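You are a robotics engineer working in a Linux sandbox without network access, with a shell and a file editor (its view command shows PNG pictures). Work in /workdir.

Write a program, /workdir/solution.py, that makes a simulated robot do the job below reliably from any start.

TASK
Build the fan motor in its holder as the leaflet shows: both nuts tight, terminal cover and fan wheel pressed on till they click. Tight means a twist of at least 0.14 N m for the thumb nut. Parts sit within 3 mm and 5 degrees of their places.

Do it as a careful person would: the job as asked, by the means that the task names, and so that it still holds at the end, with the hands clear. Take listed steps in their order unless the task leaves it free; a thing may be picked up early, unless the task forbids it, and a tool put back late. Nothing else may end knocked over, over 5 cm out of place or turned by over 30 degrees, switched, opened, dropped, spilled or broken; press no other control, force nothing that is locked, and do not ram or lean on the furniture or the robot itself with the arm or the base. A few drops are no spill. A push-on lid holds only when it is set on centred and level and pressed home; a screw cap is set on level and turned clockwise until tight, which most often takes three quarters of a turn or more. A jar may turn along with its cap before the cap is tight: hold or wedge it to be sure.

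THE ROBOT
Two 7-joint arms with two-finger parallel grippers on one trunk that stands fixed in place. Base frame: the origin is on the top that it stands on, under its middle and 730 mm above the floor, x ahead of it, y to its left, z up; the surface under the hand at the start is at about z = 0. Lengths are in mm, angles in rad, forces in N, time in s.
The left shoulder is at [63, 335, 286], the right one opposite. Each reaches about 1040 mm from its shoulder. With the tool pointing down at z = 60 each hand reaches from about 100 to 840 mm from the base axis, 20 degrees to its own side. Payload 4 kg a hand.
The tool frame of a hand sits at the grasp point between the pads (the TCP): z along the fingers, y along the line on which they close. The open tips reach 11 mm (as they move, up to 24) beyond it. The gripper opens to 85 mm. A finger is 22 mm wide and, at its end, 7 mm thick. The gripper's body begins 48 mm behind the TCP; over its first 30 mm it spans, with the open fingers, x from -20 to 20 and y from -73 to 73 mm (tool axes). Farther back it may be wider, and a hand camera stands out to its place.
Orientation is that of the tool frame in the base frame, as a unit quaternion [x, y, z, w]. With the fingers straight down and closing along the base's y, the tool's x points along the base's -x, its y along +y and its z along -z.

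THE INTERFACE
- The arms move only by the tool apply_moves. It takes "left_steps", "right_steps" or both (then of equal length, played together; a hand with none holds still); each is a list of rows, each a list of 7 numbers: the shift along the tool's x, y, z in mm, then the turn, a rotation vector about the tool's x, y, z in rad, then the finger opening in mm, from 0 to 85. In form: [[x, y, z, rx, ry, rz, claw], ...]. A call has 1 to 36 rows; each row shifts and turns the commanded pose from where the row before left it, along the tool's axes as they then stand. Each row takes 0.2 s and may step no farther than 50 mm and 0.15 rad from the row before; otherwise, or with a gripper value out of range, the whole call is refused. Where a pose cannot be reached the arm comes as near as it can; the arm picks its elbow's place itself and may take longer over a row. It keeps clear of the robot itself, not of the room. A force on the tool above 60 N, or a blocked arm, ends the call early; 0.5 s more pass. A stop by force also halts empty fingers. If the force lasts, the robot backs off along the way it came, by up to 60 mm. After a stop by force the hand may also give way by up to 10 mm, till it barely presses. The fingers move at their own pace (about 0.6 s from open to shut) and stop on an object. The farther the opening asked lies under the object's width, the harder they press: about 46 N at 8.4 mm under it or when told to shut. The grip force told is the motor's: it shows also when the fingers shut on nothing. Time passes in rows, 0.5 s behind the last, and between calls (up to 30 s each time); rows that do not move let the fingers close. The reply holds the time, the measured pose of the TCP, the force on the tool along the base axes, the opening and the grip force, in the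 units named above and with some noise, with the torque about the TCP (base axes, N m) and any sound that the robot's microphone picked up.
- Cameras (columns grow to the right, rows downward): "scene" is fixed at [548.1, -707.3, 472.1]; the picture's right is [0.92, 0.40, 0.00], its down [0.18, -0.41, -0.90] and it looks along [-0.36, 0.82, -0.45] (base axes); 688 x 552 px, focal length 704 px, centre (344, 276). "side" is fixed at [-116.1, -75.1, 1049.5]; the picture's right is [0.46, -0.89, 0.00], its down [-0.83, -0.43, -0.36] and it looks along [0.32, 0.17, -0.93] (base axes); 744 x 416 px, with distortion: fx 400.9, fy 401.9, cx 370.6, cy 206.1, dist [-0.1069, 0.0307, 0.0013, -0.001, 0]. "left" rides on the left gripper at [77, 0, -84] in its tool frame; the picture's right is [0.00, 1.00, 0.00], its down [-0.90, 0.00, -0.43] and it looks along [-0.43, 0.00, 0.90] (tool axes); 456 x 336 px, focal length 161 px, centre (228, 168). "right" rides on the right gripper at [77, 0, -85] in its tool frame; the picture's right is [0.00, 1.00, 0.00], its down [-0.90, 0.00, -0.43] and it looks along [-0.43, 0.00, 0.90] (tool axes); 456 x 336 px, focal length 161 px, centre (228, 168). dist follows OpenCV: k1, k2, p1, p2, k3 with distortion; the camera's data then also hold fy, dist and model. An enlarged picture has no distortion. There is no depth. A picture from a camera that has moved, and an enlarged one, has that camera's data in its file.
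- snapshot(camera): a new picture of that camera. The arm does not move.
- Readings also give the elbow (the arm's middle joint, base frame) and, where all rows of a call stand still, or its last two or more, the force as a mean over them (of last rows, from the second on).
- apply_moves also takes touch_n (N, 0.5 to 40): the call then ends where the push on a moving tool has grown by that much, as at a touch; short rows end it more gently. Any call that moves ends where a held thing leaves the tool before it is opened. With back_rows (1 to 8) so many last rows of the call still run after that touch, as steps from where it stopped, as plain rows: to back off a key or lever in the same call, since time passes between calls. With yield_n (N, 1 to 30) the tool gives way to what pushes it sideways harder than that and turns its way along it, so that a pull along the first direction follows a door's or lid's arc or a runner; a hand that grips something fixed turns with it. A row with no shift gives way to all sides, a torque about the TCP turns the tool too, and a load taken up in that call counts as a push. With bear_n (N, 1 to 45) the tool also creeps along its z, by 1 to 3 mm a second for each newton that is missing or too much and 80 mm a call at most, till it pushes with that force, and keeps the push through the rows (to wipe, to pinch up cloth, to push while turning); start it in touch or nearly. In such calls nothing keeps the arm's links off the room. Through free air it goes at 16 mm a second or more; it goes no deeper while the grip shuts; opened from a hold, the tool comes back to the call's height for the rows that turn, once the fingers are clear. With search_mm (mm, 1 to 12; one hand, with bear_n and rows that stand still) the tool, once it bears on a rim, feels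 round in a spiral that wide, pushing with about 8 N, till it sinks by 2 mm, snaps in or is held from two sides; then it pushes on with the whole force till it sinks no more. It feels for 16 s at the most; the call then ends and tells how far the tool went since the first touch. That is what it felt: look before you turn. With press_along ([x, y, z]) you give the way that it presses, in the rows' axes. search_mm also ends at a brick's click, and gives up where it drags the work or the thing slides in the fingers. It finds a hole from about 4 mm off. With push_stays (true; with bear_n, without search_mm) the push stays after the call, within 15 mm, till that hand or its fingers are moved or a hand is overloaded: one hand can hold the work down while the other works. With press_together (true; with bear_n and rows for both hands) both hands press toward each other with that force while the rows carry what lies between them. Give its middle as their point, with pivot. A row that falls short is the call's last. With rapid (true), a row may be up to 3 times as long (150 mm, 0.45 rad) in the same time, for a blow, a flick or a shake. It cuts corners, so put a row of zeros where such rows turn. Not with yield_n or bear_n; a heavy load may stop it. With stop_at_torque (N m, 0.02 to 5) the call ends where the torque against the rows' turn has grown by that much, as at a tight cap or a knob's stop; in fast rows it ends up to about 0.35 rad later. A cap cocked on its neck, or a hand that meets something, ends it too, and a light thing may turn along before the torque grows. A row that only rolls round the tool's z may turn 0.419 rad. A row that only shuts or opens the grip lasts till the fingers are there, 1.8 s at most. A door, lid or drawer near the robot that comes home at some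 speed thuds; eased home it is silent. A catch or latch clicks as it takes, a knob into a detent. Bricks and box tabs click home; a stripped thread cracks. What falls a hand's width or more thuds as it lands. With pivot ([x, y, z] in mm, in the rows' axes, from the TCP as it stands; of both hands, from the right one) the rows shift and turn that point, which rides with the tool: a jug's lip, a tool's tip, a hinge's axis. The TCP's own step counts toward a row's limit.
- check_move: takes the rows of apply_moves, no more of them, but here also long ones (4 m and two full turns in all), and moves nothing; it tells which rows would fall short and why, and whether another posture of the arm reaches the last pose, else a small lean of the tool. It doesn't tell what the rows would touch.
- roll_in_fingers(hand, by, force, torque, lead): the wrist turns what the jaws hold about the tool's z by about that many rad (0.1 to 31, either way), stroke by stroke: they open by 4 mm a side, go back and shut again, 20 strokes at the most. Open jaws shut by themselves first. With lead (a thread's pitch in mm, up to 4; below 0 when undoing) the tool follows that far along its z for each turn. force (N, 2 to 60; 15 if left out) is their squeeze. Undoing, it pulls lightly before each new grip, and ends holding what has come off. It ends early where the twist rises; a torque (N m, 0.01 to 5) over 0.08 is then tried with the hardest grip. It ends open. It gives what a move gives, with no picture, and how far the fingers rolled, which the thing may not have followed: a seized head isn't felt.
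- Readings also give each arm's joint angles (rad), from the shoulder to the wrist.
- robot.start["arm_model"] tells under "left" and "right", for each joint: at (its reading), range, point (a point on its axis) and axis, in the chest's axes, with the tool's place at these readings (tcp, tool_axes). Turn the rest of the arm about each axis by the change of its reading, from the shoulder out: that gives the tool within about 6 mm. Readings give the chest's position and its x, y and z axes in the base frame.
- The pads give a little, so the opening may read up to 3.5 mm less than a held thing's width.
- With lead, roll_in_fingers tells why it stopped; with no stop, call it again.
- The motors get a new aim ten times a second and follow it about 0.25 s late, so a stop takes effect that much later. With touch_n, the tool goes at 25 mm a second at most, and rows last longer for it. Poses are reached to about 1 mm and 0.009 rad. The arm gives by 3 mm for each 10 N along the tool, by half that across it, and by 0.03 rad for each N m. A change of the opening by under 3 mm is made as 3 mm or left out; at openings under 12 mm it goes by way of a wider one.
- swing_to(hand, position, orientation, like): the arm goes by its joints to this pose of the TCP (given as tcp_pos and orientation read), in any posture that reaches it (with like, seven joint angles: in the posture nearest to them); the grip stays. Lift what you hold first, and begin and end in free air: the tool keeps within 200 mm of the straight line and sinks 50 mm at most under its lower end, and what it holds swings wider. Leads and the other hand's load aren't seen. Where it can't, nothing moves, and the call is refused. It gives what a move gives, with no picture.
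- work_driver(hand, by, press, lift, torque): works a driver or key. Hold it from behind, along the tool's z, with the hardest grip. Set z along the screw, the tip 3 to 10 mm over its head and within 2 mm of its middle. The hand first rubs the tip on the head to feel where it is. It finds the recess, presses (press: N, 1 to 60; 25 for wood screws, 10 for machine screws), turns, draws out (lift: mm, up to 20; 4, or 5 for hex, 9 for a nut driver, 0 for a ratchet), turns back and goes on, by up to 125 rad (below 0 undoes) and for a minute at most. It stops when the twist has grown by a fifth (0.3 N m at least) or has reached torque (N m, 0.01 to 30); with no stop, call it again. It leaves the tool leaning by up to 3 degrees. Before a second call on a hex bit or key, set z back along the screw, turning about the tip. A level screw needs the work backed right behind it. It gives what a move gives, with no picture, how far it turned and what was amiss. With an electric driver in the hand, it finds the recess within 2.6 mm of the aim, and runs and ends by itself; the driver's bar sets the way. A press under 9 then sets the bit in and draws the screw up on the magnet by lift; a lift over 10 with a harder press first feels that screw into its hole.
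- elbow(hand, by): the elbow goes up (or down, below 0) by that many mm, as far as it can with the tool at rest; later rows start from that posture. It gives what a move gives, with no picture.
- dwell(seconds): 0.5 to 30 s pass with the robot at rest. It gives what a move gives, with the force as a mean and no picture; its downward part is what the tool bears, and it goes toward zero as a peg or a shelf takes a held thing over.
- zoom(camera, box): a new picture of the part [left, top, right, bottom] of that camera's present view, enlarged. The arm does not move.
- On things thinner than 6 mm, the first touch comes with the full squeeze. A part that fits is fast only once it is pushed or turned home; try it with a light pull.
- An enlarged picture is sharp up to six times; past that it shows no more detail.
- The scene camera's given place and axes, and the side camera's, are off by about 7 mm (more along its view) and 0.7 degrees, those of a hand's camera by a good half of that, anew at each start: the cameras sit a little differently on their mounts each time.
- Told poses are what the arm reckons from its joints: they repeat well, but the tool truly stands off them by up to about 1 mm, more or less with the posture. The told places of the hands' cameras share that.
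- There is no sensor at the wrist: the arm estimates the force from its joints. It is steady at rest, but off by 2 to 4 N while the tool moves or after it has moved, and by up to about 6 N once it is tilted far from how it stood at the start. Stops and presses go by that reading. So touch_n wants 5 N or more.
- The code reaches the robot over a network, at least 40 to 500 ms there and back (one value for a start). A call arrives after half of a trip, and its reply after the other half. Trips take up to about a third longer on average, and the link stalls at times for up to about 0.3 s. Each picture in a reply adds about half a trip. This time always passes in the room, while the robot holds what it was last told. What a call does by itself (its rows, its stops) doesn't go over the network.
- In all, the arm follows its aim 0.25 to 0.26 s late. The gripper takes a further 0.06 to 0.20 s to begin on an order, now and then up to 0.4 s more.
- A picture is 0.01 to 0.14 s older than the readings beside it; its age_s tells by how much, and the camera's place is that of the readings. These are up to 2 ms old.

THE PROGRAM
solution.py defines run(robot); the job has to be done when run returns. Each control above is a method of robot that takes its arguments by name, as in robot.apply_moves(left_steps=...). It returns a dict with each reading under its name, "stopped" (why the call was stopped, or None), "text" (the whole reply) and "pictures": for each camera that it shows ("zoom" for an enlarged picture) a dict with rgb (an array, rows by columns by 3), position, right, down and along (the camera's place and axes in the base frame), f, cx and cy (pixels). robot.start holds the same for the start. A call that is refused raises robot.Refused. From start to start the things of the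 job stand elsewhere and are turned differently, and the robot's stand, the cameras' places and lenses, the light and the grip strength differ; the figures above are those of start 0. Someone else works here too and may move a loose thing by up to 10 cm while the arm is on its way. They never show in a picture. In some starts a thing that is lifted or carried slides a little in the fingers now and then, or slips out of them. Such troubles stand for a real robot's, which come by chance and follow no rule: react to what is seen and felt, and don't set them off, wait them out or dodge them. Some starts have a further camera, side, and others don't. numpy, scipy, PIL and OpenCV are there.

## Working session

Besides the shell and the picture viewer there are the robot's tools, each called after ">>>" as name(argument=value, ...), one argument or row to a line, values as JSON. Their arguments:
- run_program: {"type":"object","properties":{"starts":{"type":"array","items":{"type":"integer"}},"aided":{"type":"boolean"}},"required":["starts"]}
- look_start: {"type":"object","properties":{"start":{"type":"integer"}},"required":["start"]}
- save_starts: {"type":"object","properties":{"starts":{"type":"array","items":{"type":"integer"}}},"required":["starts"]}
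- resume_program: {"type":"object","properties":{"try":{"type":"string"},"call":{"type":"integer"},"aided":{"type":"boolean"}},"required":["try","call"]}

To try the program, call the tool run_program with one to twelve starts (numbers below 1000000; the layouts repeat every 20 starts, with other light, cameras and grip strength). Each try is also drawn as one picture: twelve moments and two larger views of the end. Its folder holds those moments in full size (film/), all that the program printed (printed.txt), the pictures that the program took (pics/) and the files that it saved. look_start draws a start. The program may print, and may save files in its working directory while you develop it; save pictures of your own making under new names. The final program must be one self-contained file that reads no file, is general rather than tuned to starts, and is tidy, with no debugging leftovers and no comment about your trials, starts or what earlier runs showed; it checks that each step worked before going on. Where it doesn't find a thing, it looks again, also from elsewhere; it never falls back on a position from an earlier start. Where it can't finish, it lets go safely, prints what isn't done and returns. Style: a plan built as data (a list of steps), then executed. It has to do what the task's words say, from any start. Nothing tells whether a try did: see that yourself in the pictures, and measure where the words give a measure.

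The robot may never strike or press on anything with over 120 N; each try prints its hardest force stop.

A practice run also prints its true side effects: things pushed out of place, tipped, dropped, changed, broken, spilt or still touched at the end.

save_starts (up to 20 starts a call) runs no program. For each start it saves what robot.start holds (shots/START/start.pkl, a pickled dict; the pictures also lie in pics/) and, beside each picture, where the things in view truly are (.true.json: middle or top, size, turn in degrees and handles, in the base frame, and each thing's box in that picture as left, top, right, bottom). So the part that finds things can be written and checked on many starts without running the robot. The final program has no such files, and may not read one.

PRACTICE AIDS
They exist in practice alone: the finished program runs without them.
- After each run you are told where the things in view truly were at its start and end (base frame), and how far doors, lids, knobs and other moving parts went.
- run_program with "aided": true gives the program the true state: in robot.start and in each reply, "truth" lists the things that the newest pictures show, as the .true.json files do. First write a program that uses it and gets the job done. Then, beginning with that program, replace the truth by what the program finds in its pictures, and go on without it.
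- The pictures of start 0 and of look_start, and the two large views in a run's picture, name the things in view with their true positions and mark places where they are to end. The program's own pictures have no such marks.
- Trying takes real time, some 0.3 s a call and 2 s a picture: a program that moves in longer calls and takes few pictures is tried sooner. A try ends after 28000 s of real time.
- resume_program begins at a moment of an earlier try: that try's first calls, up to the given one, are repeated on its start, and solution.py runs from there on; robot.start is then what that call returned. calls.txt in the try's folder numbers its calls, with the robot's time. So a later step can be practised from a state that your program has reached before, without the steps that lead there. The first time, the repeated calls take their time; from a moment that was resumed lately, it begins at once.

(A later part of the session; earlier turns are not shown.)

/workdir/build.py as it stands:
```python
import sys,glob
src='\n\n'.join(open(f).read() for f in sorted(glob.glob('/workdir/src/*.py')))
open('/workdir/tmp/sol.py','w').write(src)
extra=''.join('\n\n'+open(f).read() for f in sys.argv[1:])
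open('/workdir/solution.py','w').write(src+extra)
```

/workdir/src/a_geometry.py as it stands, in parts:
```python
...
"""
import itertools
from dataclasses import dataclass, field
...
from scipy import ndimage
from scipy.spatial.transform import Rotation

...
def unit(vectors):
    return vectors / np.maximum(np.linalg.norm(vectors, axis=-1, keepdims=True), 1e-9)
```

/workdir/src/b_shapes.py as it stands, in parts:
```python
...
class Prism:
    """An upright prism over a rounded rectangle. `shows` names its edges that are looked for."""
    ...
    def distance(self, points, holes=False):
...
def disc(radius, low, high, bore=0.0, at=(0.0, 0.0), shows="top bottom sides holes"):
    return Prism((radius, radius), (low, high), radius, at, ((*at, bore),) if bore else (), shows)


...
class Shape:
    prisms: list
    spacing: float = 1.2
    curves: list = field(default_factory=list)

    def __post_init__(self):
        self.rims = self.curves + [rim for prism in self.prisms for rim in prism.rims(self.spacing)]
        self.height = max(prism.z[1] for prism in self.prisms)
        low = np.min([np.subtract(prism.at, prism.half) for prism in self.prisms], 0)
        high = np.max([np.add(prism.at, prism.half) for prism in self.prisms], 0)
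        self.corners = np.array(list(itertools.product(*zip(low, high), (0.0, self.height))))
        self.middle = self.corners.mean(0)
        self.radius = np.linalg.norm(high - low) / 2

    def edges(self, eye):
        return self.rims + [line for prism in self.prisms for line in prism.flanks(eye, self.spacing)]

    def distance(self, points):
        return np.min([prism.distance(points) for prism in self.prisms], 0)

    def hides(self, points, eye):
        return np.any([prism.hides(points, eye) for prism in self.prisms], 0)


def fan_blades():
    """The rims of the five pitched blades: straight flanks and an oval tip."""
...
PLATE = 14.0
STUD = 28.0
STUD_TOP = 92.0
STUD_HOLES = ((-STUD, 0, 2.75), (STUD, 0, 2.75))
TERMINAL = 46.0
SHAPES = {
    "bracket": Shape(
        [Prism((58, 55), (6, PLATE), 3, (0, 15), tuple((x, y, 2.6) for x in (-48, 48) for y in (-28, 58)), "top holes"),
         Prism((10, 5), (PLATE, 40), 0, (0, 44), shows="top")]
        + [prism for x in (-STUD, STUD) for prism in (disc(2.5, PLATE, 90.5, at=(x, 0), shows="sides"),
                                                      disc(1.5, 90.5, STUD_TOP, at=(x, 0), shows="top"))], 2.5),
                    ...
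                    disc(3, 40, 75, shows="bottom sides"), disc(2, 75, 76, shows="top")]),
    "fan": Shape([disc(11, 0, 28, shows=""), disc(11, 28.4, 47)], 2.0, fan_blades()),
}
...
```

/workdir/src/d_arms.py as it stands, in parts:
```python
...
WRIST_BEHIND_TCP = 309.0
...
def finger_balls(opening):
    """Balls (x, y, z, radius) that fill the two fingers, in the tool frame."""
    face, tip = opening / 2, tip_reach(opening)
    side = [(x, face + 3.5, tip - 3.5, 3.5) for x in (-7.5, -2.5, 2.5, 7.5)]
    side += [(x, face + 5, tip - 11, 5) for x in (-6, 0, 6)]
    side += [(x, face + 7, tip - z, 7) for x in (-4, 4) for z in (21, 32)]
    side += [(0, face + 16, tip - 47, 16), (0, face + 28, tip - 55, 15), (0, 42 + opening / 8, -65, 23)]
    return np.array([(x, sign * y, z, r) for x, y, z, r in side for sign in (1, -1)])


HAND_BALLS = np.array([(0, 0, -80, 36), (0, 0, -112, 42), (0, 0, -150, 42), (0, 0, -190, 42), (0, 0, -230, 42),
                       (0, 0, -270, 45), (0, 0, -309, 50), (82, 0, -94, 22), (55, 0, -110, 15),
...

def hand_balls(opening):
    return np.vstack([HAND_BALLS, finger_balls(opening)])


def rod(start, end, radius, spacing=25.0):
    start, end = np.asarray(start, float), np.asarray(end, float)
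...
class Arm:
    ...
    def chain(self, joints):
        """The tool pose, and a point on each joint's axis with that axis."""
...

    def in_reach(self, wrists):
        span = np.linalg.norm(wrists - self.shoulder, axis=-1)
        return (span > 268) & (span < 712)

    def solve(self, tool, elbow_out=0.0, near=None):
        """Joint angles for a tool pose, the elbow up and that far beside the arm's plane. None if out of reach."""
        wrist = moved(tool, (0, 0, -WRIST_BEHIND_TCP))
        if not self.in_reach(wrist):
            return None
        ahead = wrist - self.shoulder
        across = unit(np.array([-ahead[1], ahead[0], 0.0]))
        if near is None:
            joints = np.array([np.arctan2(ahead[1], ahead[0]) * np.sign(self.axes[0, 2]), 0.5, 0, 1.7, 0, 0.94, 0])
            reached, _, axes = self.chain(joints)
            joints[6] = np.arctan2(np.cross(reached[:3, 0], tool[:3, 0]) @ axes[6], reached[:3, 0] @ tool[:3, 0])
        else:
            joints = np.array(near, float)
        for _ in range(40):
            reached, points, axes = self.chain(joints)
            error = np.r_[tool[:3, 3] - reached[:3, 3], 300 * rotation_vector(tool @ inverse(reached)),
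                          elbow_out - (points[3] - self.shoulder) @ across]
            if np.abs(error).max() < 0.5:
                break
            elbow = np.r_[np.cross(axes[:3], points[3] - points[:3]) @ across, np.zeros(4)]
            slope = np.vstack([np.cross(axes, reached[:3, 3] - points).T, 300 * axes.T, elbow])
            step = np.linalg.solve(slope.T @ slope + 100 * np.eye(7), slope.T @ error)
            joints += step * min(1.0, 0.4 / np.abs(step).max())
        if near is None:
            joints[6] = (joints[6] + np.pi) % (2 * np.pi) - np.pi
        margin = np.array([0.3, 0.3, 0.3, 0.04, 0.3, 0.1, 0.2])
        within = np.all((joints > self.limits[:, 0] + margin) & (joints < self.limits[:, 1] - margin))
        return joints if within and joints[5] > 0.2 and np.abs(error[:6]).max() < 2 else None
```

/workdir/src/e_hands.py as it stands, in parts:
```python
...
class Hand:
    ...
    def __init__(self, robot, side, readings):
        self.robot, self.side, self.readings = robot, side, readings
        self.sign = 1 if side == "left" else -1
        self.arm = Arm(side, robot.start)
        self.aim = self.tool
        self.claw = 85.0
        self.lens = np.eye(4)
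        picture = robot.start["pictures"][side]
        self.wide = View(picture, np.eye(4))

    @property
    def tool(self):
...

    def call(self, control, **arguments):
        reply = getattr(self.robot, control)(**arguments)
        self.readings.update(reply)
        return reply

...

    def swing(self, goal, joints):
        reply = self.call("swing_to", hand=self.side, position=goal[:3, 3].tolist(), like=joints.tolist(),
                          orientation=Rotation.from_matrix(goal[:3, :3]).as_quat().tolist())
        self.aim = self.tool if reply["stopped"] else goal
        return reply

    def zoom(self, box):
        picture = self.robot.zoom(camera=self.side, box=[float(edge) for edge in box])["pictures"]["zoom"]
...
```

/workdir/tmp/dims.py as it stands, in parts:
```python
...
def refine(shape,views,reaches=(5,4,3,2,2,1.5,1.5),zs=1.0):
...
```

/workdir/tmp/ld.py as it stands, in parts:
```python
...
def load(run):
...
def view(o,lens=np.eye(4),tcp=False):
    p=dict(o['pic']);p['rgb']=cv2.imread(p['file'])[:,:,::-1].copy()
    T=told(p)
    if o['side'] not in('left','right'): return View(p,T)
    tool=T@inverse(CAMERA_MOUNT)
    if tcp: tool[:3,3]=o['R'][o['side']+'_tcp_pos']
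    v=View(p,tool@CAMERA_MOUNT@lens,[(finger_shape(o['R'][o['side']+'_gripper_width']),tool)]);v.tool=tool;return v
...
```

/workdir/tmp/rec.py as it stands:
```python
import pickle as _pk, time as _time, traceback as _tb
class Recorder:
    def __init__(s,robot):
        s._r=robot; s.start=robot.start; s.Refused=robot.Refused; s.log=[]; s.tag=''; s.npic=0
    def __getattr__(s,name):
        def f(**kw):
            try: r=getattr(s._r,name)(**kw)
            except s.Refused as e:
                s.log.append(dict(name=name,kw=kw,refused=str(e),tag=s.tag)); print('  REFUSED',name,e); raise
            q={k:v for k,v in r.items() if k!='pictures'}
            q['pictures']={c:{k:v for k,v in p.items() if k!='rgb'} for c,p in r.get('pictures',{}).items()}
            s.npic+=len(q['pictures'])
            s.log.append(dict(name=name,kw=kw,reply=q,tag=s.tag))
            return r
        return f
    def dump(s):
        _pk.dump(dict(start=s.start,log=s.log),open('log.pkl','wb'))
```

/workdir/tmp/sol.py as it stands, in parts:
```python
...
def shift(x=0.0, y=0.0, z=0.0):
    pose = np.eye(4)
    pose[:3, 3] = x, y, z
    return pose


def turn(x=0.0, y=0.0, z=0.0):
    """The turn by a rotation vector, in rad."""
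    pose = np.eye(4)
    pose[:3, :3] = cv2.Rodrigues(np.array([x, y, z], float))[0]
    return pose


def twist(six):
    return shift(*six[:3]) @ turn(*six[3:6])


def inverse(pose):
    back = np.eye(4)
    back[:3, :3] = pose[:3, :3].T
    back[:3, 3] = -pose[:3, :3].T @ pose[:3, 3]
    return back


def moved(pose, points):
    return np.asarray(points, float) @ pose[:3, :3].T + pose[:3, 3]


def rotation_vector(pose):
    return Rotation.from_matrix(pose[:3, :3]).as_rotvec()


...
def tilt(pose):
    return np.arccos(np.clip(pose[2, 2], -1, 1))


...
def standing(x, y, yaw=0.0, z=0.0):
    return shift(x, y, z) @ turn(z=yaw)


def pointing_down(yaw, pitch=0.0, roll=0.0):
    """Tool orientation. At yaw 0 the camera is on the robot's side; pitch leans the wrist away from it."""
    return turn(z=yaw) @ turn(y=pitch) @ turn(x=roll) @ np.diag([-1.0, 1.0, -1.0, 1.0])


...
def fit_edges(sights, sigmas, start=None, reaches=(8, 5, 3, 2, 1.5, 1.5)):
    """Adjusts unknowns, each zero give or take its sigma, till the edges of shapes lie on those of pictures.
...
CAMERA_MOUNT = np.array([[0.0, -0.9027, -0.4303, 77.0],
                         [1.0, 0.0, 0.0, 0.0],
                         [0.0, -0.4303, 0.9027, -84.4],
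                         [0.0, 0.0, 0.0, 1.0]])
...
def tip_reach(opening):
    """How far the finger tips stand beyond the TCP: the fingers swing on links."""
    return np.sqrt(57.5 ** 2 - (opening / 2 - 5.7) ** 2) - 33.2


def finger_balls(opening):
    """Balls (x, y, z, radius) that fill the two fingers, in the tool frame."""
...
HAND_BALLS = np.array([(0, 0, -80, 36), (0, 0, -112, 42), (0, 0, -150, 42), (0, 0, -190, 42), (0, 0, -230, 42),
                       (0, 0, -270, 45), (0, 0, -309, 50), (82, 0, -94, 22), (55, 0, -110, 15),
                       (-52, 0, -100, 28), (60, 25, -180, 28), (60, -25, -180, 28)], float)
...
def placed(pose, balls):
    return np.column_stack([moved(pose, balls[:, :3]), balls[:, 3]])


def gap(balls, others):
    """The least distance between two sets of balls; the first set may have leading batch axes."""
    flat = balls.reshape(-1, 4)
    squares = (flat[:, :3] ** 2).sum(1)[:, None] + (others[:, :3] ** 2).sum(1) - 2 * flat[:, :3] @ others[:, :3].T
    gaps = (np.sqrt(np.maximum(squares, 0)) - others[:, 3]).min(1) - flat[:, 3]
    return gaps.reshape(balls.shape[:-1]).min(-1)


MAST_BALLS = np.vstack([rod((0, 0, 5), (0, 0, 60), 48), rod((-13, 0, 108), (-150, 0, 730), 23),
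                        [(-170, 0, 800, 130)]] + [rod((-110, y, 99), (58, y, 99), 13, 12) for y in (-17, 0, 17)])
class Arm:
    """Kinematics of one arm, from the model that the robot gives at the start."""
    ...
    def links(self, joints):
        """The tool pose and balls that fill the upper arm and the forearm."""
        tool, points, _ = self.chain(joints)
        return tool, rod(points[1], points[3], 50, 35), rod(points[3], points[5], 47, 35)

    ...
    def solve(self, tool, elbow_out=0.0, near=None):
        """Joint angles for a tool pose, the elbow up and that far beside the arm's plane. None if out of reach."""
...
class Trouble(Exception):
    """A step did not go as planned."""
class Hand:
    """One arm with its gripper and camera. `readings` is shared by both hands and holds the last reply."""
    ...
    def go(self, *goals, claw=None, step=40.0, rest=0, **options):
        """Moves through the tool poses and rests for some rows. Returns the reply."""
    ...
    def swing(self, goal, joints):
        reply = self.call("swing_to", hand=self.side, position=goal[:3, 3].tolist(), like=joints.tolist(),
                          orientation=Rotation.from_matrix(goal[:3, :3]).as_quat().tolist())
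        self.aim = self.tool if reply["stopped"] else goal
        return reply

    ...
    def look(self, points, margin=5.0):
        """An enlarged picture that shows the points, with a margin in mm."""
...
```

```bash
cd /workdir
cd tmp && python - <<'EOF'
from ld import *
d,obs=load('../runs/009_start10')
print(d['start']['arm_model']['left']['range'])
print(d['log'][0]['reply']['text'][:900]); print(d['log'][0]['reply'].keys())
print(d['start']['truth'][0])
from dims import *
L=pickle.load(open('lens.pkl','rb'))
for hv,c in ((6,45),(7,46),(6,46),(7,45)):
    S=Shape([Prism((58, 55), (6, PLATE), 3, (0, 15), tuple((x, y, 2.6) for x in (-48, 48) for y in (-28, 58)), "top holes"),Prism((10,hv),(14,40),0,(0,c))],2.5)
    import io,contextlib
    b=io.StringIO()
    with contextlib.redirect_stdout(b): refine(S,[(view(o,l,True),B) for l,B,oo,_ in L.values() for o in oo],zs=2)
    print(*b.getvalue().split('\n')[-3:],sep='\n')
EOF
```

```text
[[-3.05433, 3.05433], [-2.19911, 2.19911], [-3.05433, 3.05433], [0.03491, 2.53073], [-3.05433, 3.05433], [-2.04204, 2.04204], [-3.05433, 3.05433]]
time: 2.7
left_tcp_pos: [216.9, 215.0, 365.1]
left_orientation: [-0.001, 1.0, -0.001, 0.0]
left_wrist_force: [-2.0, -0.5, 1.2]
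left_ft_torque: [0.11, -0.5, 0.2]
left_gripper_width: 85.2
left_grip_force: 0.0
left_joint angles: [0.6, -0.288, -0.014, 1.906, -0.005, 1.524, 2.525]
left_elbow: [-36.0, 401.9, 689.0]
right_tcp_pos: [487.0, -242.7, 250.9]
right_orientation: [-0.001, 1.0, 0.0, 0.003]
right_wrist_force: [0.0, 0.1, 0.0]
right_ft_torque: [-0.01, -0.01, 0.0]
right_gripper_width: 85.2
right_grip_force: 0.1
right_joint angles: [-0.466, 0.564, -1.063, 1.59, 0.51, 1.286, 2.468]
right_elbow: [252.9, -436.1, 644.0]
chest position: [-0.1, -0.1, 285.9]
chest axes: [[1.0, 0.0, 0.0], [0.0, 1.0, 0.0], [0.0, 0.0, 1.0]]
dict_keys(['stopped', 'text', 'time', 'left_tcp_pos', 'left_orientation', 'left_wrist_force', 'left_ft_torque', 'left_gripper_width', 'left_grip_force', 'left_joint angles', 'left_elbow', 'right_tcp_pos', 'right_orientation', 'right_wrist_force', 'right_ft_torque', 'right_gripper_width', 'right_grip_force', 'right_joint angles', 'right_elbow', 'chest position', 'chest axes', 'truth', 'pictures'])
{'name': 'rubber bush', 'centre': [327.0, 224.0, 6.0], 'size': [16.0, 16.0, 12.0], 'yaw': -124.0, 'tilt': 0, 'foot_top_z': [0.0, 12.0]}
  rim5 c[ 0. 45. 14.] h[10.  6.] d_half[-0.29 -0.06] d_c[0.04 0.79] dz -0.06 sup 0.53 n308
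  rim6 c[ 0. 45. 40.] h[10.  6.] d_half[-0.02  0.33] d_c[-0.09  0.44] dz -0.68 sup 0.47 n728

  rim5 c[ 0. 46. 14.] h[10.  7.] d_half[-0.27 -1.04] d_c[ 0.03 -0.18] dz 0.08 sup 0.53 n326
  rim6 c[ 0. 46. 40.] h[10.  7.] d_half[-0.09 -0.66] d_c[-0.09 -0.53] dz -0.79 sup 0.46 n784

  rim5 c[ 0. 46. 14.] h[10.  6.] d_half[-0.32 -0.09] d_c[ 0.05 -0.17] dz -0.23 sup 0.53 n310
  rim6 c[ 0. 46. 40.] h[10.  6.] d_half[-0.02 -0.06] d_c[-0.08 -0.15] dz -0.69 sup 0.44 n728

  rim5 c[ 0. 45. 14.] h[10.  7.] d_half[-0.24 -1.02] d_c[0.02 0.79] dz 0.24 sup 0.54 n325
  rim6 c[ 0. 45. 40.] h[10.  7.] d_half[-0.02  0.21] d_c[-0.08 -0.43] dz -0.70 sup 0.44 n784
```

```bash
cd /workdir && sed -i 's/Prism((10, 5), (PLATE, 40), 0, (0, 44), shows="top")/Prism((9.9, 6), (PLATE, 39.6), 0, (0, TERMINAL))/; s/^STUD_TOP = 92.0/STUD_TOP = 91.7/' src/b_shapes.py && cat > src/f_bench.py <<'EOF'
# ---------------------------------------------------------------- the bench, and ways over it

HOLDER = Shape([Prism((75, 72), (0, 16), 0, (0, 15), shows="")])


@dataclass(eq=False)
class Thing:
    kind: str
    pose: np.ndarray

    @property
    def shape(self):
        return SHAPES[self.kind]


class Bench:
    """What is known to lie where, and how a hand gets about without touching it."""

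    def __init__(self, robot):
        readings = dict(robot.start)
        self.hands = [Hand(robot, side, readings) for side in ("left", "right")]
        self.motor = None
        self.fitted = []
        self.loose = []
        self.clutter = None
        self.border = np.zeros((0, 3))

    def other(self, hand):
        return self.hands[hand is self.hands[0]]

    def assembly(self, motor=None):
        """Shapes and poses of the bracket and of the parts on it."""
        motor = self.motor if motor is None else motor
        return [(SHAPES["bracket"], motor)] + [(part.shape, motor @ part.pose) for part in self.fitted]

    def solids(self, skip=None):
        built = [] if self.motor is None else self.assembly() + [(HOLDER, self.motor)]
        return built + [(thing.shape, thing.pose) for thing in self.loose if thing is not skip]

    def room_gap(self, balls, skip=None):
        """The least distance of the balls from the table and all that is on it."""
        centres, radii = balls[:, :3], balls[:, 3]
        gaps = [centres[:, 2] - radii]
        for shape, pose in self.solids(skip):
            local = moved(inverse(pose), centres)
            near = np.linalg.norm(local - shape.middle, axis=1) - radii < shape.radius + 40
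            gaps.append(shape.distance(local[near]) - radii[near])
        if self.clutter is not None:
            gaps.append(self.clutter.query(centres, distance_upper_bound=100)[0] - radii)
        return np.concatenate(gaps).min()

    def robot_gap(self, hand, balls, links):
        """How far an arm stays from the robot's other parts and from the border of the mat."""
        other = self.other(hand)
        there = other.parked if other.joints_ahead is None else other.joints_ahead
        tool, *others = other.arm.links(there)
        body = np.vstack([MAST_BALLS, other.arm.column, *others, placed(tool, HAND_BALLS)])
        beyond = (balls[:, :2] @ self.border[:, :2].T + self.border[:, 2] + balls[:, 3:]).max(initial=-np.inf)
        return min(gap(np.vstack([balls, links]), body) - 12, gap(balls, hand.arm.column) - 12, -beyond)

    def leeway(self, hand, joints, opening, skip=None, load=None):
        """The free space round an arm in this posture, in mm beyond its safety margins."""
        tool, upper, fore = hand.arm.links(joints)
        body = HAND_BALLS + (0, 0, 0, 5)
        balls = placed(tool, np.vstack([body, finger_balls(opening)] + ([] if load is None else [load])))
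        return min(self.room_gap(np.vstack([balls, fore]), skip), self.robot_gap(hand, balls, np.vstack([upper, fore])))

    def posture(self, hand, tool, opening, skip=None):
        """Joint angles that reach the tool pose with nothing in the way, and the leeway there."""
        for elbow_out in (0, 80, -80):
            joints = hand.arm.solve(tool, elbow_out)
            if joints is not None:
                leeway = self.leeway(hand, joints, opening, skip)
                if leeway > 0:
                    return joints, leeway
        return None, 0.0

    def straight(self, hand, joints, start, goal, opening, skip=None, load=None):
        """The joint angles at the end of a straight move, or None if it is out of reach or touches something."""
        spin = rotation_vector(inverse(start) @ goal)
        count = int(max(distance(start, goal) / 20, np.linalg.norm(spin) / 0.2)) + 1
        elbow_out = hand.arm.elbow_out(joints)
        for part in np.arange(1, count + 1) / count:
            tool = shift(*(part * (goal - start)[:3, 3])) @ start @ turn(*(part * spin))
            joints = hand.arm.solve(tool, elbow_out, joints)
            if joints is None or self.leeway(hand, joints, opening, skip, load) < 0:
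                return None
        return joints

    def sweep_is_clear(self, hand, start, end):
        count = int(np.abs(end - start).max() / 0.06) + 2
        return all(self.leeway(hand, joints, hand.opening, load=hand.load_balls()) > 8 - 8 * (min(k, count - 1 - k) < 3)
                   for k, joints in enumerate(np.linspace(start, end, count)) if k)

    def route(self, hand, goal, joints):
        """Poses and postures that lead to the goal: straight up, across by the joints, and straight down."""
        load, opening = hand.load_balls(), hand.opening
        via = shift(380, 190 * hand.sign, 330) @ pointing_down(-0.9 * hand.sign + np.pi * hand.sign / 2)
        for stops in ([], [(via, hand.arm.solve(via))]):
            for height in (0, 150, 210, 280):
                up, over = (shift(z=max(0, height - pose[2, 3])) @ pose for pose in (hand.aim, goal))
                first = hand.joints if distance(up, hand.aim) < 1 else self.straight(
                    hand, hand.joints, hand.aim, up, opening)
                last = self.straight(hand, joints, goal, over, opening)
                if first is None or last is None:
                    continue
                postures = [first] + [posture for _, posture in stops] + [last]
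                if all(self.sweep_is_clear(hand, a, b) for a, b in zip(postures, postures[1:])):
                    return up, stops + [(over, last)]
        raise Trouble(f"no free way for the {hand.side} hand")

    def travel(self, hand, goal, joints=None):
        """Takes the hand to a pose in free air."""
        other = self.other(hand)
        if hand.joints_ahead is None or other.joints_ahead is not None:
            pass
        if joints is None:
            joints, _ = self.posture(hand, goal, hand.opening)
        if joints is None:
            raise Trouble(f"the {hand.side} hand cannot get there")
        up, stops = self.route(hand, goal, joints)
        if distance(up, hand.aim) > 1:
            hand.go(up)
        for pose, posture in stops:
            hand.swing(pose, posture)
        if distance(goal, hand.aim) > 1:
            hand.go(goal)
EOF
```

```text
(no output)
```

```bash
cd /workdir && python - <<'EOF'
s=open('src/f_bench.py').read()
a=s.index('    def robot_gap'); 
s=s[:a]+'''    def leeway(self, hand, joints, opening, skip=None, load=None, planning=False):
        """The free space round an arm in this posture, in mm. Planning takes the other arm to be parked."""
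        other = self.other(hand)
        tool, upper, fore = hand.arm.links(joints)
        balls = placed(tool, np.vstack([HAND_BALLS + (0, 0, 0, 5), finger_balls(opening), *load_list(load)]))
        body = np.vstack([MAST_BALLS, other.arm.balls(tuple(other.park_joints if planning else other.joints))])
        beyond = (balls[:, :2] @ self.border[:, :2].T + self.border[:, 2] + balls[:, 3:]).max(initial=-np.inf)
        return min(self.room_gap(np.vstack([balls, fore]), skip), -beyond,
                   gap(np.vstack([balls, upper, fore]), body) - 12, gap(balls, hand.arm.column) - 12)

    def posture(self, hand, tool, opening, skip=None):
        """Joint angles that reach the tool pose with nothing in the way, and the leeway there."""
        for elbow_out in (0, 80, -80):
            joints = hand.arm.solve(tool, elbow_out)
            if joints is not None:
                leeway = self.leeway(hand, joints, opening, skip, planning=True)
                if leeway > 0:
                    return joints, leeway
        return None, 0.0

    def straight(self, hand, joints, start, goal, opening, **options):
        """The joint angles at the end of a straight move, or None if it is out of reach or touches something."""
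        spin = rotation_vector(inverse(start) @ goal)
        count = int(max(distance(start, goal) / 15, np.linalg.norm(spin) / 0.2)) + 1
        elbow_out = hand.arm.elbow_out(joints)
        for part in np.arange(1, count + 1) / count:
            tool = shift(*(part * (goal - start)[:3, 3])) @ start @ turn(*(part * spin))
            joints = hand.arm.solve(tool, elbow_out, joints)
            if joints is None or self.leeway(hand, joints, opening, **options) < 0:
                return None
        return joints

    def sweep_is_clear(self, hand, start, end):
        count = int(np.abs(end - start).max() / 0.05) + 2
        needed = np.minimum(3 * np.minimum(np.arange(count), np.arange(count)[::-1]), 15)
        return all(self.leeway(hand, joints, hand.opening, load=hand.load) > needed[k]
                   for k, joints in enumerate(np.linspace(start, end, count)) if k)

    def route(self, hand, goal, joints):
        """The way to the goal: a pose straight above the hand, then poses and postures to swing to."""
        via = shift(400, 170 * hand.sign, 330) @ pointing_down(np.pi - 0.4 * hand.sign)
        for stops in ([], [(via, hand.arm.solve(via))]):
            for height in (0, 150, 210, 280):
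                up, over = (shift(z=max(0, height - pose[2, 3])) @ pose for pose in (hand.aim, goal))
                first = hand.joints
                if distance(up, hand.aim) > 1:
                    first = self.straight(hand, first, hand.aim, up, hand.opening)
                last = self.straight(hand, joints, goal, over, hand.opening)
                if first is None or last is None:
                    continue
                postures = [first] + [posture for _, posture in stops] + [last]
                if all(self.sweep_is_clear(hand, a, b) for a, b in zip(postures, postures[1:])):
                    return up, stops + [(over, last)]
        raise Trouble(f"there is no free way for the {hand.side} hand")

    def follow(self, hand, goal, joints):
        up, stops = self.route(hand, goal, joints)
        if distance(up, hand.aim) > 1:
            hand.glide(up)
        for pose, posture in stops:
            hand.swing(pose, posture)
        if distance(goal, hand.aim) > 1:
            hand.glide(goal)

    def park(self, hand):
        if distance(hand.tool, hand.park) > 10:
            self.follow(hand, hand.park, hand.park_joints)

    def travel(self, hand, goal, joints=None):
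        """Takes the hand to a pose in free air, with the other hand out of the way."""
        self.park(self.other(hand))
        if joints is None:
            joints, _ = self.posture(hand, goal, hand.opening)
        if joints is None:
            raise Trouble(f"the {hand.side} hand cannot get there")
        self.follow(hand, goal, joints)
'''
s=s.replace("*load_list(load)]))","*load]))").replace("skip=None, load=None, planning","skip=None, load=(), planning")
open('src/f_bench.py','w').write(s)

s=open('src/d_arms.py').read()
s=s.replace('''    def in_reach(self''','''    @functools.lru_cache(8)
    def balls(self, joints):
        tool, upper, fore = self.links(joints)
        return np.vstack([self.column, upper, fore, placed(tool, HAND_BALLS), placed(tool, finger_balls(85)[-6:])])

    def across(self, wrist):
        """The level direction at right angles to the arm's plane."""
        return unit(np.cross((0, 0, 1), wrist - self.shoulder))

    def elbow_out(self, joints):
        tool, points, _ = self.chain(joints)
        return (points[3] - self.shoulder) @ self.across(moved(tool, (0, 0, -WRIST_BEHIND_TCP)))

    def in_reach(self''')
s=s.replace('''        ahead = wrist - self.shoulder
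        across = unit(np.array([-ahead[1], ahead[0], 0.0]))
''','''        ahead, across = wrist - self.shoulder, self.across(wrist)
''')
s=s.replace('''def hand_balls(opening):
    return np.vstack([HAND_BALLS, finger_balls(opening)])


''','')
s=s.replace("0.04, 0.3, 0.1, 0.2])","0.04, 0.3, 0.1, 0.12])")
open('src/d_arms.py','w').write(s)
s=open('src/a_geometry.py').read()
s=s.replace("import itertools","import functools\nimport itertools").replace("from scipy.spatial.transform","from scipy.spatial import ConvexHull, cKDTree\nfrom scipy.spatial.transform")
open('src/a_geometry.py','w').write(s)

s=open('src/e_hands.py').read()
s=s.replace('''        self.lens = np.eye(4)
''','''        self.lens = np.eye(4)
        self.holding = None
        self.park = shift(400, 370 * self.sign, 470) @ pointing_down(-0.7 * self.sign)
        self.park_joints = self.arm.solve(self.park)
''')
s=s.replace('''    def call(self''','''    @property
    def load(self):
        """Balls round the held part, in the tool frame."""
        return [placed(self.holding.pose, self.holding.shape.balls)] if self.holding else []

    def call(self''')
s=s.replace('''    def swing(self, goal, joints):''','''    def glide(self, *goals, **options):
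        """Moves through free air; any stop is trouble."""
        stopped = self.go(*goals, **options)["stopped"]
        if stopped:
            raise Trouble(stopped)

    def swing(self, goal, joints):''')
s=s.replace('''        self.aim = self.tool if reply["stopped"] else goal
        return reply
''','''        self.aim = self.tool if reply["stopped"] else goal
        if reply["stopped"]:
            raise Trouble(reply["stopped"])
''')
open('src/e_hands.py','w').write(s)
s=open('src/b_shapes.py').read()
s=s.replace('''        self.radius = np.linalg.norm(high - low) / 2
''','''        self.radius = np.linalg.norm(self.corners[0] - self.middle)
        self.balls = np.column_stack([np.vstack(self.rims or [self.corners])[::4, :3], [2.0] * 999][:1] * 1)
''')
s=s.replace('''        self.balls = np.column_stack([np.vstack(self.rims or [self.corners])[::4, :3], [2.0] * 999][:1] * 1)
''','''        hull = np.vstack([rim[::4, :3] for rim in self.rims] + [(*self.middle[:2], 0)])
        self.balls = np.column_stack([hull, np.ones(len(hull))])
''')
s=s.replace('''        low = np.min([np.subtract(prism.at, prism.half) for prism in self.prisms], 0)
        high = np.max([np.add(prism.at, prism.half) for prism in self.prisms], 0)
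''','''        extent = np.vstack([np.add(prism.at, np.outer((1, -1), prism.half)) for prism in self.prisms]
                           + [curve[:, :2] for curve in self.curves])
        low, high = extent.min(0), extent.max(0)
''')
s=s.replace('''        return np.min([prism.distance(points) for prism in self.prisms], 0)''','''        return np.min([prism.distance(points) for prism in self.prisms + self.swept], 0)''')
s=s.replace('''    curves: list = field(default_factory=list)
''','''    curves: list = field(default_factory=list)
    swept: list = field(default_factory=list)
''')
s=s.replace('''2.0, fan_blades()),''','''2.0, fan_blades(),
                 [disc(21, 24, 32), disc(32, 23, 33.5), disc(62, 21, 35)][::1]),''').replace("][::1])","])")
open('src/b_shapes.py','w').write(s)
EOF
grep -n "fan\"" -A2 src/b_shapes.py
```

```text
166:    "fan": Shape([disc(11, 0, 28, shows=""), disc(11, 28.4, 47)], 2.0, fan_blades(),
167-                 [disc(21, 24, 32), disc(32, 23, 33.5), disc(62, 21, 35)]),
168-}
```

```bash
cd /workdir && sed -i 's/\[disc(21, 24, 32), disc(32, 23, 33.5), disc(62, 21, 35)\]/[disc(26, 23, 32.4), disc(62, 21, 35, 26)]/; s/return np.min(\[prism.distance(points) for prism in self.prisms + self.swept\], 0)/return np.min([prism.distance(points, holes=True) for prism in self.prisms + self.swept], 0)/' src/b_shapes.py && cat > src/h_work.py <<'EOF'
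# ---------------------------------------------------------------- taking hold of parts

SIDES = (0.0, np.pi)
ENDS = (np.pi / 2, -np.pi / 2)
ROUND = tuple(np.arange(24) * np.pi / 12)
PITCHES = (0.0, 0.2, -0.2, 0.4, -0.4, 0.55, 0.7)
HOVER = 60.0


@dataclass
class Grip:
    """A way to hold a part: its width there, how high on it the finger tips end, and the tool's yaws."""
    width: float
    tips: float
    yaws: tuple = ROUND
    squeeze: float = 6.0
    at: tuple = (0.0, 0.0)
    cost: float = 0.0

    @property
    def opening(self):
        return min(self.width + 11, 85.0)

    def tool(self, yaw, pitch):
        """The tool's pose in the part's frame."""
        aside = np.clip(-16 * np.sin(pitch), -6, 6)
        height = self.tips + (11 - abs(aside)) * abs(np.sin(pitch))
        return shift(*self.at, height) @ pointing_down(yaw, pitch) @ shift(-aside, 0, -tip_reach(self.width))


BAR_GRIPS = [Grip(22, 2, SIDES), Grip(76, 2, ENDS, cost=1.0)]
GRIPS = {
    "bush": [Grip(16, 4, squeeze=3)],
    "spacer": [Grip(12.3, 5)],
    "collar": [Grip(15, 2)],
    "nut": [Grip(21.5, 12)],
    "cover": [Grip(12.6, 4.5, SIDES), Grip(20.6, 4.5, ENDS, cost=0.5)],
    "bridge": BAR_GRIPS,
    "strap": BAR_GRIPS,
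    "stator": [Grip(72, 2, ENDS, 9, (0, 9))],
    "rotor": [Grip(15, 32.8), Grip(6, 46, cost=0.5)],
    "fan": [Grip(22, 35)],
}
SYMMETRY = {"cover": SIDES, "bridge": SIDES, "strap": SIDES, "stator": (0.0,)}


@dataclass
class Grasp:
    """A hand, its pose on a part, and where the part is to go; the postures are those above either place."""
    hand: Hand
    grip: Grip
    tool: np.ndarray
    posture: np.ndarray
    goal: np.ndarray
    cost: float


def refit(views, shape, pose, sigmas, others=(), reaches=(8, 5, 3, 2, 1.5, 1.5)):
    """Fits a shape's shift (x, y, z) and turn (x, y, z) about its own middle."""
    def posed(values):
        return pose @ shift(*shape.middle) @ twist(values) @ shift(*-shape.middle)

    def sight(view):
        return view, shape, others, lambda values: inverse(view.camera) @ posed(values)

    fit = fit_edges([sight(view) for view in views], sigmas, reaches=reaches)
    fit.pose = posed(fit.values)
    return fit


class Worker(Bench):
    def calibrate(self, hand):
        """Finds how the camera sits on the hand, from views of the bracket all round."""
        views = []
        for yaw, back, height in ((np.pi, 77, 150), (np.pi, 0, 165), (0, 77, 150), (0, 0, 165), (-np.pi / 2, 0, 165)):
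            tool = self.motor @ turn(z=yaw) @ shift(back, 0, height) @ pointing_down(0)
            joints, _ = self.posture(hand, tool, hand.opening)
            if joints is not None:
                self.travel(hand, tool, joints)
                hand.go(rest=2)
                views.append(hand.look(moved(self.motor, SHAPES["bracket"].corners[::2] + (0, 0, PLATE)), 12))
        motor = self.motor

        def sight(view):
            return (view, SHAPES["bracket"], (),
                    lambda values: inverse(view.camera @ twist(values[:6])) @ motor @ twist(values[6:]))

        fit = fit_edges([sight(view) for view in views], [5, 5, 5, 0.01, 0.01, 0.01, 3, 3, 0, 0, 0, 0.02],
                        reaches=(20, 14, 10, 8, 5, 3, 2, 2, 1.5, 1.5))
        if len(views) < 3 or fit.support < 0.55:
            raise Trouble("the bracket does not show clearly")
        hand.lens = hand.lens @ twist(fit.values[:6])
        self.motor = motor @ twist(fit.values[6:])
        return fit

    def reachable(self, hand, grip, tool, rise, skip=None):
        """The posture that far above a tool pose, and the leeway, if the hand can go straight down to it."""
        joints, leeway = self.posture(hand, tool, grip.opening, skip)
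        if joints is not None:
            joints = self.straight(hand, joints, tool, shift(z=rise) @ tool, grip.opening, skip=skip, planning=True)
        return joints, leeway

    def best_grasp(self, thing, goals, pitches, rise):
        """The easiest grasp that suits both the part's place and one of the goal poses."""
        options = []
        for hand, grip, pitch in itertools.product(self.hands, GRIPS[thing.kind], pitches):
            for yaw in grip.yaws:
                tool = grip.tool(yaw, pitch)
                wrist = moved(thing.pose @ tool, (0, 0, -WRIST_BEHIND_TCP))
                if hand.arm.in_reach(wrist):
                    stretch = abs(np.linalg.norm(wrist - hand.arm.shoulder) - 450) / 300
                    options.append((3 * abs(pitch) + grip.cost + stretch ** 2, hand, grip, tool))
        best = None
        for cost, hand, grip, tool in sorted(options, key=lambda option: option[0]):
            if best and cost > best.cost:
                break
            posture, leeway = self.reachable(hand, grip, thing.pose @ tool, HOVER, thing)
            if posture is None:
                continue
            cost += 0.03 * abs(posture[6] - hand.joints[6]) + 0.2 * max(0, abs(posture[6]) - 2.4)
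            if best and cost > best.cost:
                continue
            for goal in goals(hand, tool):
                there, _ = self.reachable(hand, grip, goal @ tool, rise, thing)
                if there is not None:
                    total = cost + 0.03 * abs(there[6] - posture[6]) + 0.2 * max(0, abs(there[6]) - 2.4)
                    if best is None or total < best.cost:
                        best = Grasp(hand, grip, tool, posture, goal, total)
        return best

    def neighbours(self, thing):
        return [(shape, pose) for shape, pose in self.solids(thing) if distance(pose, thing.pose) < 160]

    def pick(self, thing, grasp):
        hand, grip, shape = grasp.hand, grasp.grip, thing.shape
        self.travel(hand, shift(z=HOVER) @ thing.pose @ grasp.tool, grasp.posture)
        hand.go(claw=grip.opening, rest=3)
        spin = 0.05 if thing.kind in SYMMETRY or thing.kind == "fan" else 0
        above = hand.look(moved(thing.pose, shape.corners), 8)
        fit = refit([above], shape, thing.pose, (3, 3, 0, 0, 0, spin), self.neighbours(thing), (18, 12, 8, 5, 3, 2, 1.5, 1.5))
        thing.pose = fit.pose
        tool = thing.pose @ grasp.tool
        hand.glide(shift(z=HOVER - 20) @ tool, shift(z=shape.height + 4 - grip.tips) @ tool)
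        hand.glide(tool, step=5, rest=2, touch_n=8)
        between = hand.look(moved(thing.pose, shape.corners))
        fit = refit([between], shape, thing.pose, (1, 1, 0, 0, 0, spin), self.neighbours(thing))
        thing.pose = fit.pose
        hand.go(claw=grip.width - grip.squeeze, rest=2)
        held = inverse(hand.tool) @ thing.pose
        held[1, 3] -= moved(held, (*grip.at, 0))[1]
        hand.holding = Thing(thing.kind, held)
        self.loose.remove(thing)
        hand.glide(shift(z=12) @ hand.aim, step=4)
        hand.glide(shift(z=HOVER - 12) @ hand.aim)

    def look_at_held(self, hand):
        part = hand.holding
        view = hand.look(moved(hand.tool @ part.pose, part.shape.corners), 8)
        spin = 0.02 if part.kind in SYMMETRY or part.kind == "fan" else 0
        fit = refit([view], part.shape, view.tool @ part.pose, (1, 1, 0.2, 0.003, 0.003, spin))
        part.pose = inverse(view.tool) @ fit.pose
        return fit

    def look_at_motor(self, hand):
        view = hand.look(moved(self.motor, SHAPES["bracket"].corners * (1, 1, 0.8) + (0, 0, PLATE)), 3)
        if hand.holding:
            view.blinds.append((hand.holding.shape, view.tool @ hand.holding.pose))
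        motor, built = self.motor, self.assembly()

        def sight(shape, pose):
            local = inverse(motor) @ pose
            return (view, shape, [other for other in built if other[1] is not pose],
                    lambda values: inverse(view.camera) @ motor @ twist(values) @ local)

        fit = fit_edges([sight(*built[0])], (1, 1, 0.7, 0, 0, 0.01))
        self.motor = motor @ twist(fit.values)
        return fit
EOF
cat > tmp/x1.py <<'EOF'
import os
LOG=open('trace.txt','w')
def P(*a):
    print(*[np.round(x,2) if isinstance(x,(np.ndarray,float)) else x for x in a],file=LOG,flush=True)
np.set_printoptions(precision=2,suppress=True,linewidth=170)
_refit=refit
def refit(views,shape,pose,*a,**k):
    f=_refit(views,shape,pose,*a,**k); P('  refit',[n for n,s in SHAPES.items() if s is shape],f.values[:3],np.degrees(f.values[3:]),'sup',f.support,f.count); return f
STEPS=[('bush',-STUD,0,14,STUD_TOP),('bush',STUD,0,14,STUD_TOP),('bridge',0,0,26,STUD_TOP),('stator',0,0,40,STUD_TOP),('rotor',0,0,22,40),
 ('spacer',-STUD,0,54,STUD_TOP),('spacer',STUD,0,54,STUD_TOP),('collar',0,0,62,98),('strap',0,0,73,98),('nut',-STUD,0,81,STUD_TOP),('nut',STUD,0,81,STUD_TOP),('cover',0,TERMINAL,62,70),('fan',0,0,86,98)]
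def save(W,robot,name):
    _pk.dump(dict(motor=W.motor,fitted=[(t.kind,t.pose) for t in W.fitted],loose=[(t.kind,t.pose) for t in W.loose],start=START,readings={k:v for k,v in W.hands[0].readings.items() if k!='pictures'},
      hands=[(h.lens,h.aim,h.claw,h.holding and (h.holding.kind,h.holding.pose)) for h in W.hands]),open(f'state_{name}.pkl','wb'))
    P('STATE',name,'call',len(robot.log))
def rep(W,h,r,label):
    part=inverse(W.motor)@h.tool@h.holding.pose if h.holding else inverse(W.motor)@h.tool
    P('  ',label,'t',r['time'],'part',part[:3,3],'F',h.force,'w',h.opening,'stop',r['stopped'],'|',[l for l in r['text'].split('\n') if not l.startswith(('left_','right_','time','chest'))])
def approach(W,robot,kind,u,v,z,top):
    seat=W.motor@shift(u,v,z)
    def goals(hand,tool):
        if kind in SYMMETRY: return [seat@turn(z=a) for a in SYMMETRY[kind]]
        own=np.arctan2(-tool[1,0],-tool[0,0])
        return [seat@turn(z=a-own) for a in SIDES]
    gs=[(W.best_grasp(t,goals,PITCHES,top+10-z),t) for t in W.loose if t.kind==kind]
    g,t=min([x for x in gs if x[0]],key=lambda x:x[0].cost); h=g.hand
    P(kind,h.side,t.pose[:2,3],'tilt',180-np.degrees(tilt(g.tool)),'cost',g.cost)
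    W.pick(t,g); P('  width',h.opening,h.readings[h.side+'_grip_force'])
    local=inverse(W.motor)@g.goal
    rise=max(top,STUD_TOP,98 if len(W.fitted)>4 else 0,101 if len(W.fitted)>9 else 0)+12-z
    hover=shift(z=rise)@g.goal@inverse(h.holding.pose)
    aside=shift(*(-60*hover[:2,0]),15)@hover
    W.travel(h,aside); h.go(rest=2)
    f=W.look_at_motor(h); P('  motor',f.values[:3],np.degrees(f.values[5]),f.support,f.count)
    h.glide(shift(z=rise)@W.motor@local@inverse(h.holding.pose),rest=3)
    W.look_at_held(h)
    f=W.look_at_motor(h); P('  motor',f.values[:3],np.degrees(f.values[5]),f.support,f.count)
    T=W.motor@local@inverse(h.holding.pose)
    r=h.go(shift(z=top+2.5-z)@T,step=8,rest=3); rep(W,h,r,'above')
    return h,g,T,local
def leave(W,h,g,kind,local):
    h.go(claw=g.grip.width+8,rest=2); h.holding=None
    W.fitted.append(Thing(kind,local))
    h.glide(shift(z=125+24-h.aim[2,3])@h.aim,step=15,rest=2)
    view=h.look(moved(W.motor,[(x,y,z) for x in(-40,40) for y in(-25,55) for z in (local[2,3],95)]),3)
    refit([view],SHAPES[kind],W.motor@local,(1,1,2,.02,.02,0.02*(kind in SYMMETRY)),W.assembly()[:-1])
    P('  truth',[(t['name'],t['centre'],t['tilt'],t['foot_top_z']) for t in h.readings.get('truth',[]) if kind in t['name'] and t['centre'][2]>15])
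def slide_on(W,robot,kind,u,v,z,top):
    h,g,T,local=approach(W,robot,kind,u,v,z,top)
    r=h.go(shift(z=top-5-z)@T,step=1,touch_n=7); rep(W,h,r,'enter')
    if r['stopped']:
        r=h.go(rest=3,bear_n=8,search_mm=4); rep(W,h,r,'search')
        T=shift(z=T[2,3]-h.aim[2,3])@h.aim
    r=h.go(shift(z=4)@T,step=3,touch_n=8); rep(W,h,r,'slide')
    if not r['stopped']:
        r=h.go(shift(z=-5)@T,step=1,touch_n=7); rep(W,h,r,'seat')
    leave(W,h,g,kind,local)
def restore(robot,path):
    global START
    S=_pk.load(open(path,'rb')); now=robot.start; START=S['start']; robot.start=START
    W=Worker(robot); W.motor=S['motor']; W.fitted=[Thing(*x) for x in S['fitted']]; W.loose=[Thing(*x) for x in S['loose']]
    W.hands[0].readings.update(S['readings']); W.hands[0].readings.update(now)
    for h,(l,a,c,ho) in zip(W.hands,S['hands']): h.lens,h.aim,h.claw,h.holding=l,a,c,ho and Thing(*ho)
    return W
def run(robot):
    robot=Recorder(robot)
    try: experiment(robot)
    except Exception: _tb.print_exc(file=LOG); LOG.flush()
    finally: robot.dump()
EOF
cat > tmp/e1.py <<'EOF'
def experiment(robot):
    global START
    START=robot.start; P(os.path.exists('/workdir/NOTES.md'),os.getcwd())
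    W=Worker(robot)
    for t in robot.start['truth']:
        k=t['name'].split()[-1].replace('wheel','fan')
        if k in SHAPES and k!='bracket':
            W.loose.append(Thing(k,standing(*t['centre'][:2],np.radians(t['yaw']))@shift(y=-19*(k=='stator'))@shift(x=-3.6*(k=='fan'))))
    W.motor=standing(339,10,-np.pi/2)
    for h in W.hands:
        f=W.calibrate(h); P('calib',h.side,f.values,f.support,h.readings['time'])
    for i,s in enumerate(STEPS[:9]):
        save(W,robot,i); slide_on(W,robot,*s)
    save(W,robot,9)
EOF
python build.py tmp/rec.py tmp/x1.py tmp/e1.py && cat > tmp/fake.py <<'EOF'
# kinematic stand-in for dry runs: no physics, blank pictures
import pickle,numpy as np,sys
sys.path.insert(0,'/workdir/tmp')
from sol import *
class Fake:
    class Refused(Exception): pass
    def __init__(s,start):
        s.start=start; s.R={k:v for k,v in start.items() if k!='pictures'}; s.arm={k:Arm(k,start) for k in('left','right')}
        s.T={}
        for k in s.arm:
            T=shift(*start[k+'_tcp_pos']);T[:3,:3]=Rotation.from_quat(start[k+'_orientation']).as_matrix(); s.T[k]=T
    def rep(s,**kw):
        for k,T in s.T.items(): s.R[k+'_tcp_pos']=T[:3,3].tolist(); s.R[k+'_orientation']=Rotation.from_matrix(T[:3,:3]).as_quat().tolist()
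        return dict(s.R,stopped=None,text='',pictures={})|kw
    def apply_moves(s,**kw):
        for k in s.arm:
            for r in kw.get(k+'_steps',[]):
                assert np.linalg.norm(r[:3])<=50.01 and len(kw[k+'_steps'])<=36
                s.T[k]=s.T[k]@twist(r); s.R[k+'_gripper_width']=r[6]; s.R['time']+=.2
                q=np.array(s.R[k+'_joint angles']); q=s.arm[k].solve(s.T[k],s.arm[k].elbow_out(q),q)
                if q is None: print('FAKE: out of reach',k,s.T[k][:3,3])
                else: s.R[k+'_joint angles']=q.tolist()
        s.R['time']+=.7
        return s.rep()
    def swing_to(s,hand,position,orientation,like):
        T=shift(*position);T[:3,:3]=Rotation.from_quat(orientation).as_matrix(); s.T[hand]=T
        s.R['time']+=1+np.abs(np.subtract(like,s.R[hand+'_joint angles'])).max()/.36; s.R[hand+'_joint angles']=like; return s.rep()
    def zoom(s,camera,box):
        C=s.T[camera]@CAMERA_MOUNT; k=456/(box[2]-box[0]); p=s.start['pictures'][camera]
        return s.rep(pictures={'zoom':dict(rgb=np.zeros((336,456,3),np.uint8),position=C[:3,3],right=C[:3,0],down=C[:3,1],along=C[:3,2],f=p['f']*k,cx=(p['cx']-box[0])*k,cy=(p['cy']-box[1])*k)})
EOF
mkdir -p tmp/dry && cd tmp/dry && cat > ../dry.py <<'EOF'
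import sys; sys.path.insert(0,'/workdir/tmp')
from fake import *
import time
src=open('/workdir/solution.py').read().replace('fit.support < 0.55','False')
exec(src)
t=time.time(); run(Fake(pickle.load(open('/workdir/runs/009_start10/log.pkl','rb'))['start'])); print(time.time()-t)
EOF
python ../dry.py; grep -v "refit\|motor\|truth\|seat\|slide\|enter" trace.txt | cut -c1-150
```

```text
14.246412992477417
True /workdir/tmp/dry
calib left [0. 0. 0. 0. 0. 0. 0. 0. 0. 0. 0. 0.] 0.0 43.99
calib right [0. 0. 0. 0. 0. 0. 0. 0. 0. 0. 0. 0.] 0.0 76.86
STATE 0 call 32
bush left [355. 355.] tilt 22.92 cost 1.32
  width 13.0 0.0
   above t 105.9 part [-28.    0.   94.2] F [0. 0. 0.] w 13.0 stop None | ['']
STATE 1 call 55
bush right [327. 224.] tilt 22.92 cost 1.26
  width 13.0 0.1
   above t 143.85 part [28.  -0.  94.2] F [0. 0. 0.] w 13.0 stop None | ['']
STATE 2 call 78
bridge left [498.  95.] tilt 0.0 cost 0.05
  width 16.0 0.0
   above t 180.56 part [-0.   0.  94.2] F [0. 0. 0.] w 16.0 stop None | ['']
STATE 3 call 101
stator left [435.29 224.7 ] tilt 0.0 cost 0.1
  width 63.0 0.0
   above t 217.82 part [-0.   0.  94.2] F [0. 0. 0.] w 63.0 stop None | ['']
STATE 4 call 125
rotor right [218. 226.] tilt 0.0 cost 0.21
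  width 9.0 0.1
   above t 256.21 part [ 0.   0.  42.5] F [0. 0. 0.] w 9.0 stop None | ['']
STATE 5 call 148
spacer left [ 321. -100.] tilt 0.0 cost 0.04
  width 6.3 0.0
   above t 286.76 part [-28.    0.   94.2] F [0. 0. 0.] w 6.3 stop None | ['']
STATE 6 call 171
spacer left [ 137. -177.] tilt 0.0 cost 0.07
  width 6.3 0.0
   above t 314.66 part [28.   0.  94.2] F [0. 0. 0.] w 6.3 stop None | ['']
STATE 7 call 193
collar right [ 494. -142.] tilt 0.0 cost 0.02
  width 9.0 0.1
   above t 347.24 part [  0.    0.  100.5] F [0. 0. 0.] w 9.0 stop None | ['']
STATE 8 call 216
strap left [ 218. -229.] tilt 0.0 cost 0.29
  width 16.0 0.0
   above t 385.27 part [  0.    0.  100.5] F [0. 0. 0.] w 16.0 stop None | ['']
STATE 9 call 240
```

```bash
cd /workdir && python - <<'EOF'
s=open('src/d_arms.py').read()
s=s.replace("HAND_BALLS = np.array([(0, 0, -80, 36), (0, 0, -112, 42),","HAND_BALLS = np.array([(0, 0, -85, 25), (0, 0, -112, 42),")
s=s.replace("(0, 42 + opening / 8, -65, 23)]","(0, 42 + opening / 8, -65, 23), (0, 17, -72, 20)]").replace("finger_balls(85)[-6:]","finger_balls(85)[-8:]")
open('src/d_arms.py','w').write(s)
s=open('src/h_work.py').read()
s=s.replace("options.append((3 * abs(pitch) + grip.cost + stretch ** 2, hand, grip, tool))","""crossing = max(0, -hand.sign * wrist[1]) / 500
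                    options.append((3 * abs(pitch) + grip.cost + stretch ** 2 + crossing, hand, grip, tool))""")
open('src/h_work.py','w').write(s)
EOF
python build.py tmp/rec.py tmp/x1.py tmp/e1.py; cd tmp/dry; python ../dry.py; grep  "tilt\|Error\|Trouble" trace.txt | cut -c1-150
```

```text
6.760351896286011
bush left [355. 355.] tilt 0.0 cost 0.25
bush left [327. 224.] tilt 0.0 cost 0.29
bridge left [498.  95.] tilt 0.0 cost 0.05
stator left [435.29 224.7 ] tilt 0.0 cost 0.1
rotor right [218. 226.] tilt 0.0 cost 0.66
spacer right [ 321. -100.] tilt 0.0 cost 0.13
spacer left [ 137. -177.] tilt 0.0 cost 0.42
collar right [ 494. -142.] tilt 0.0 cost 0.02
strap left [ 218. -229.] tilt 0.0 cost 0.75
```

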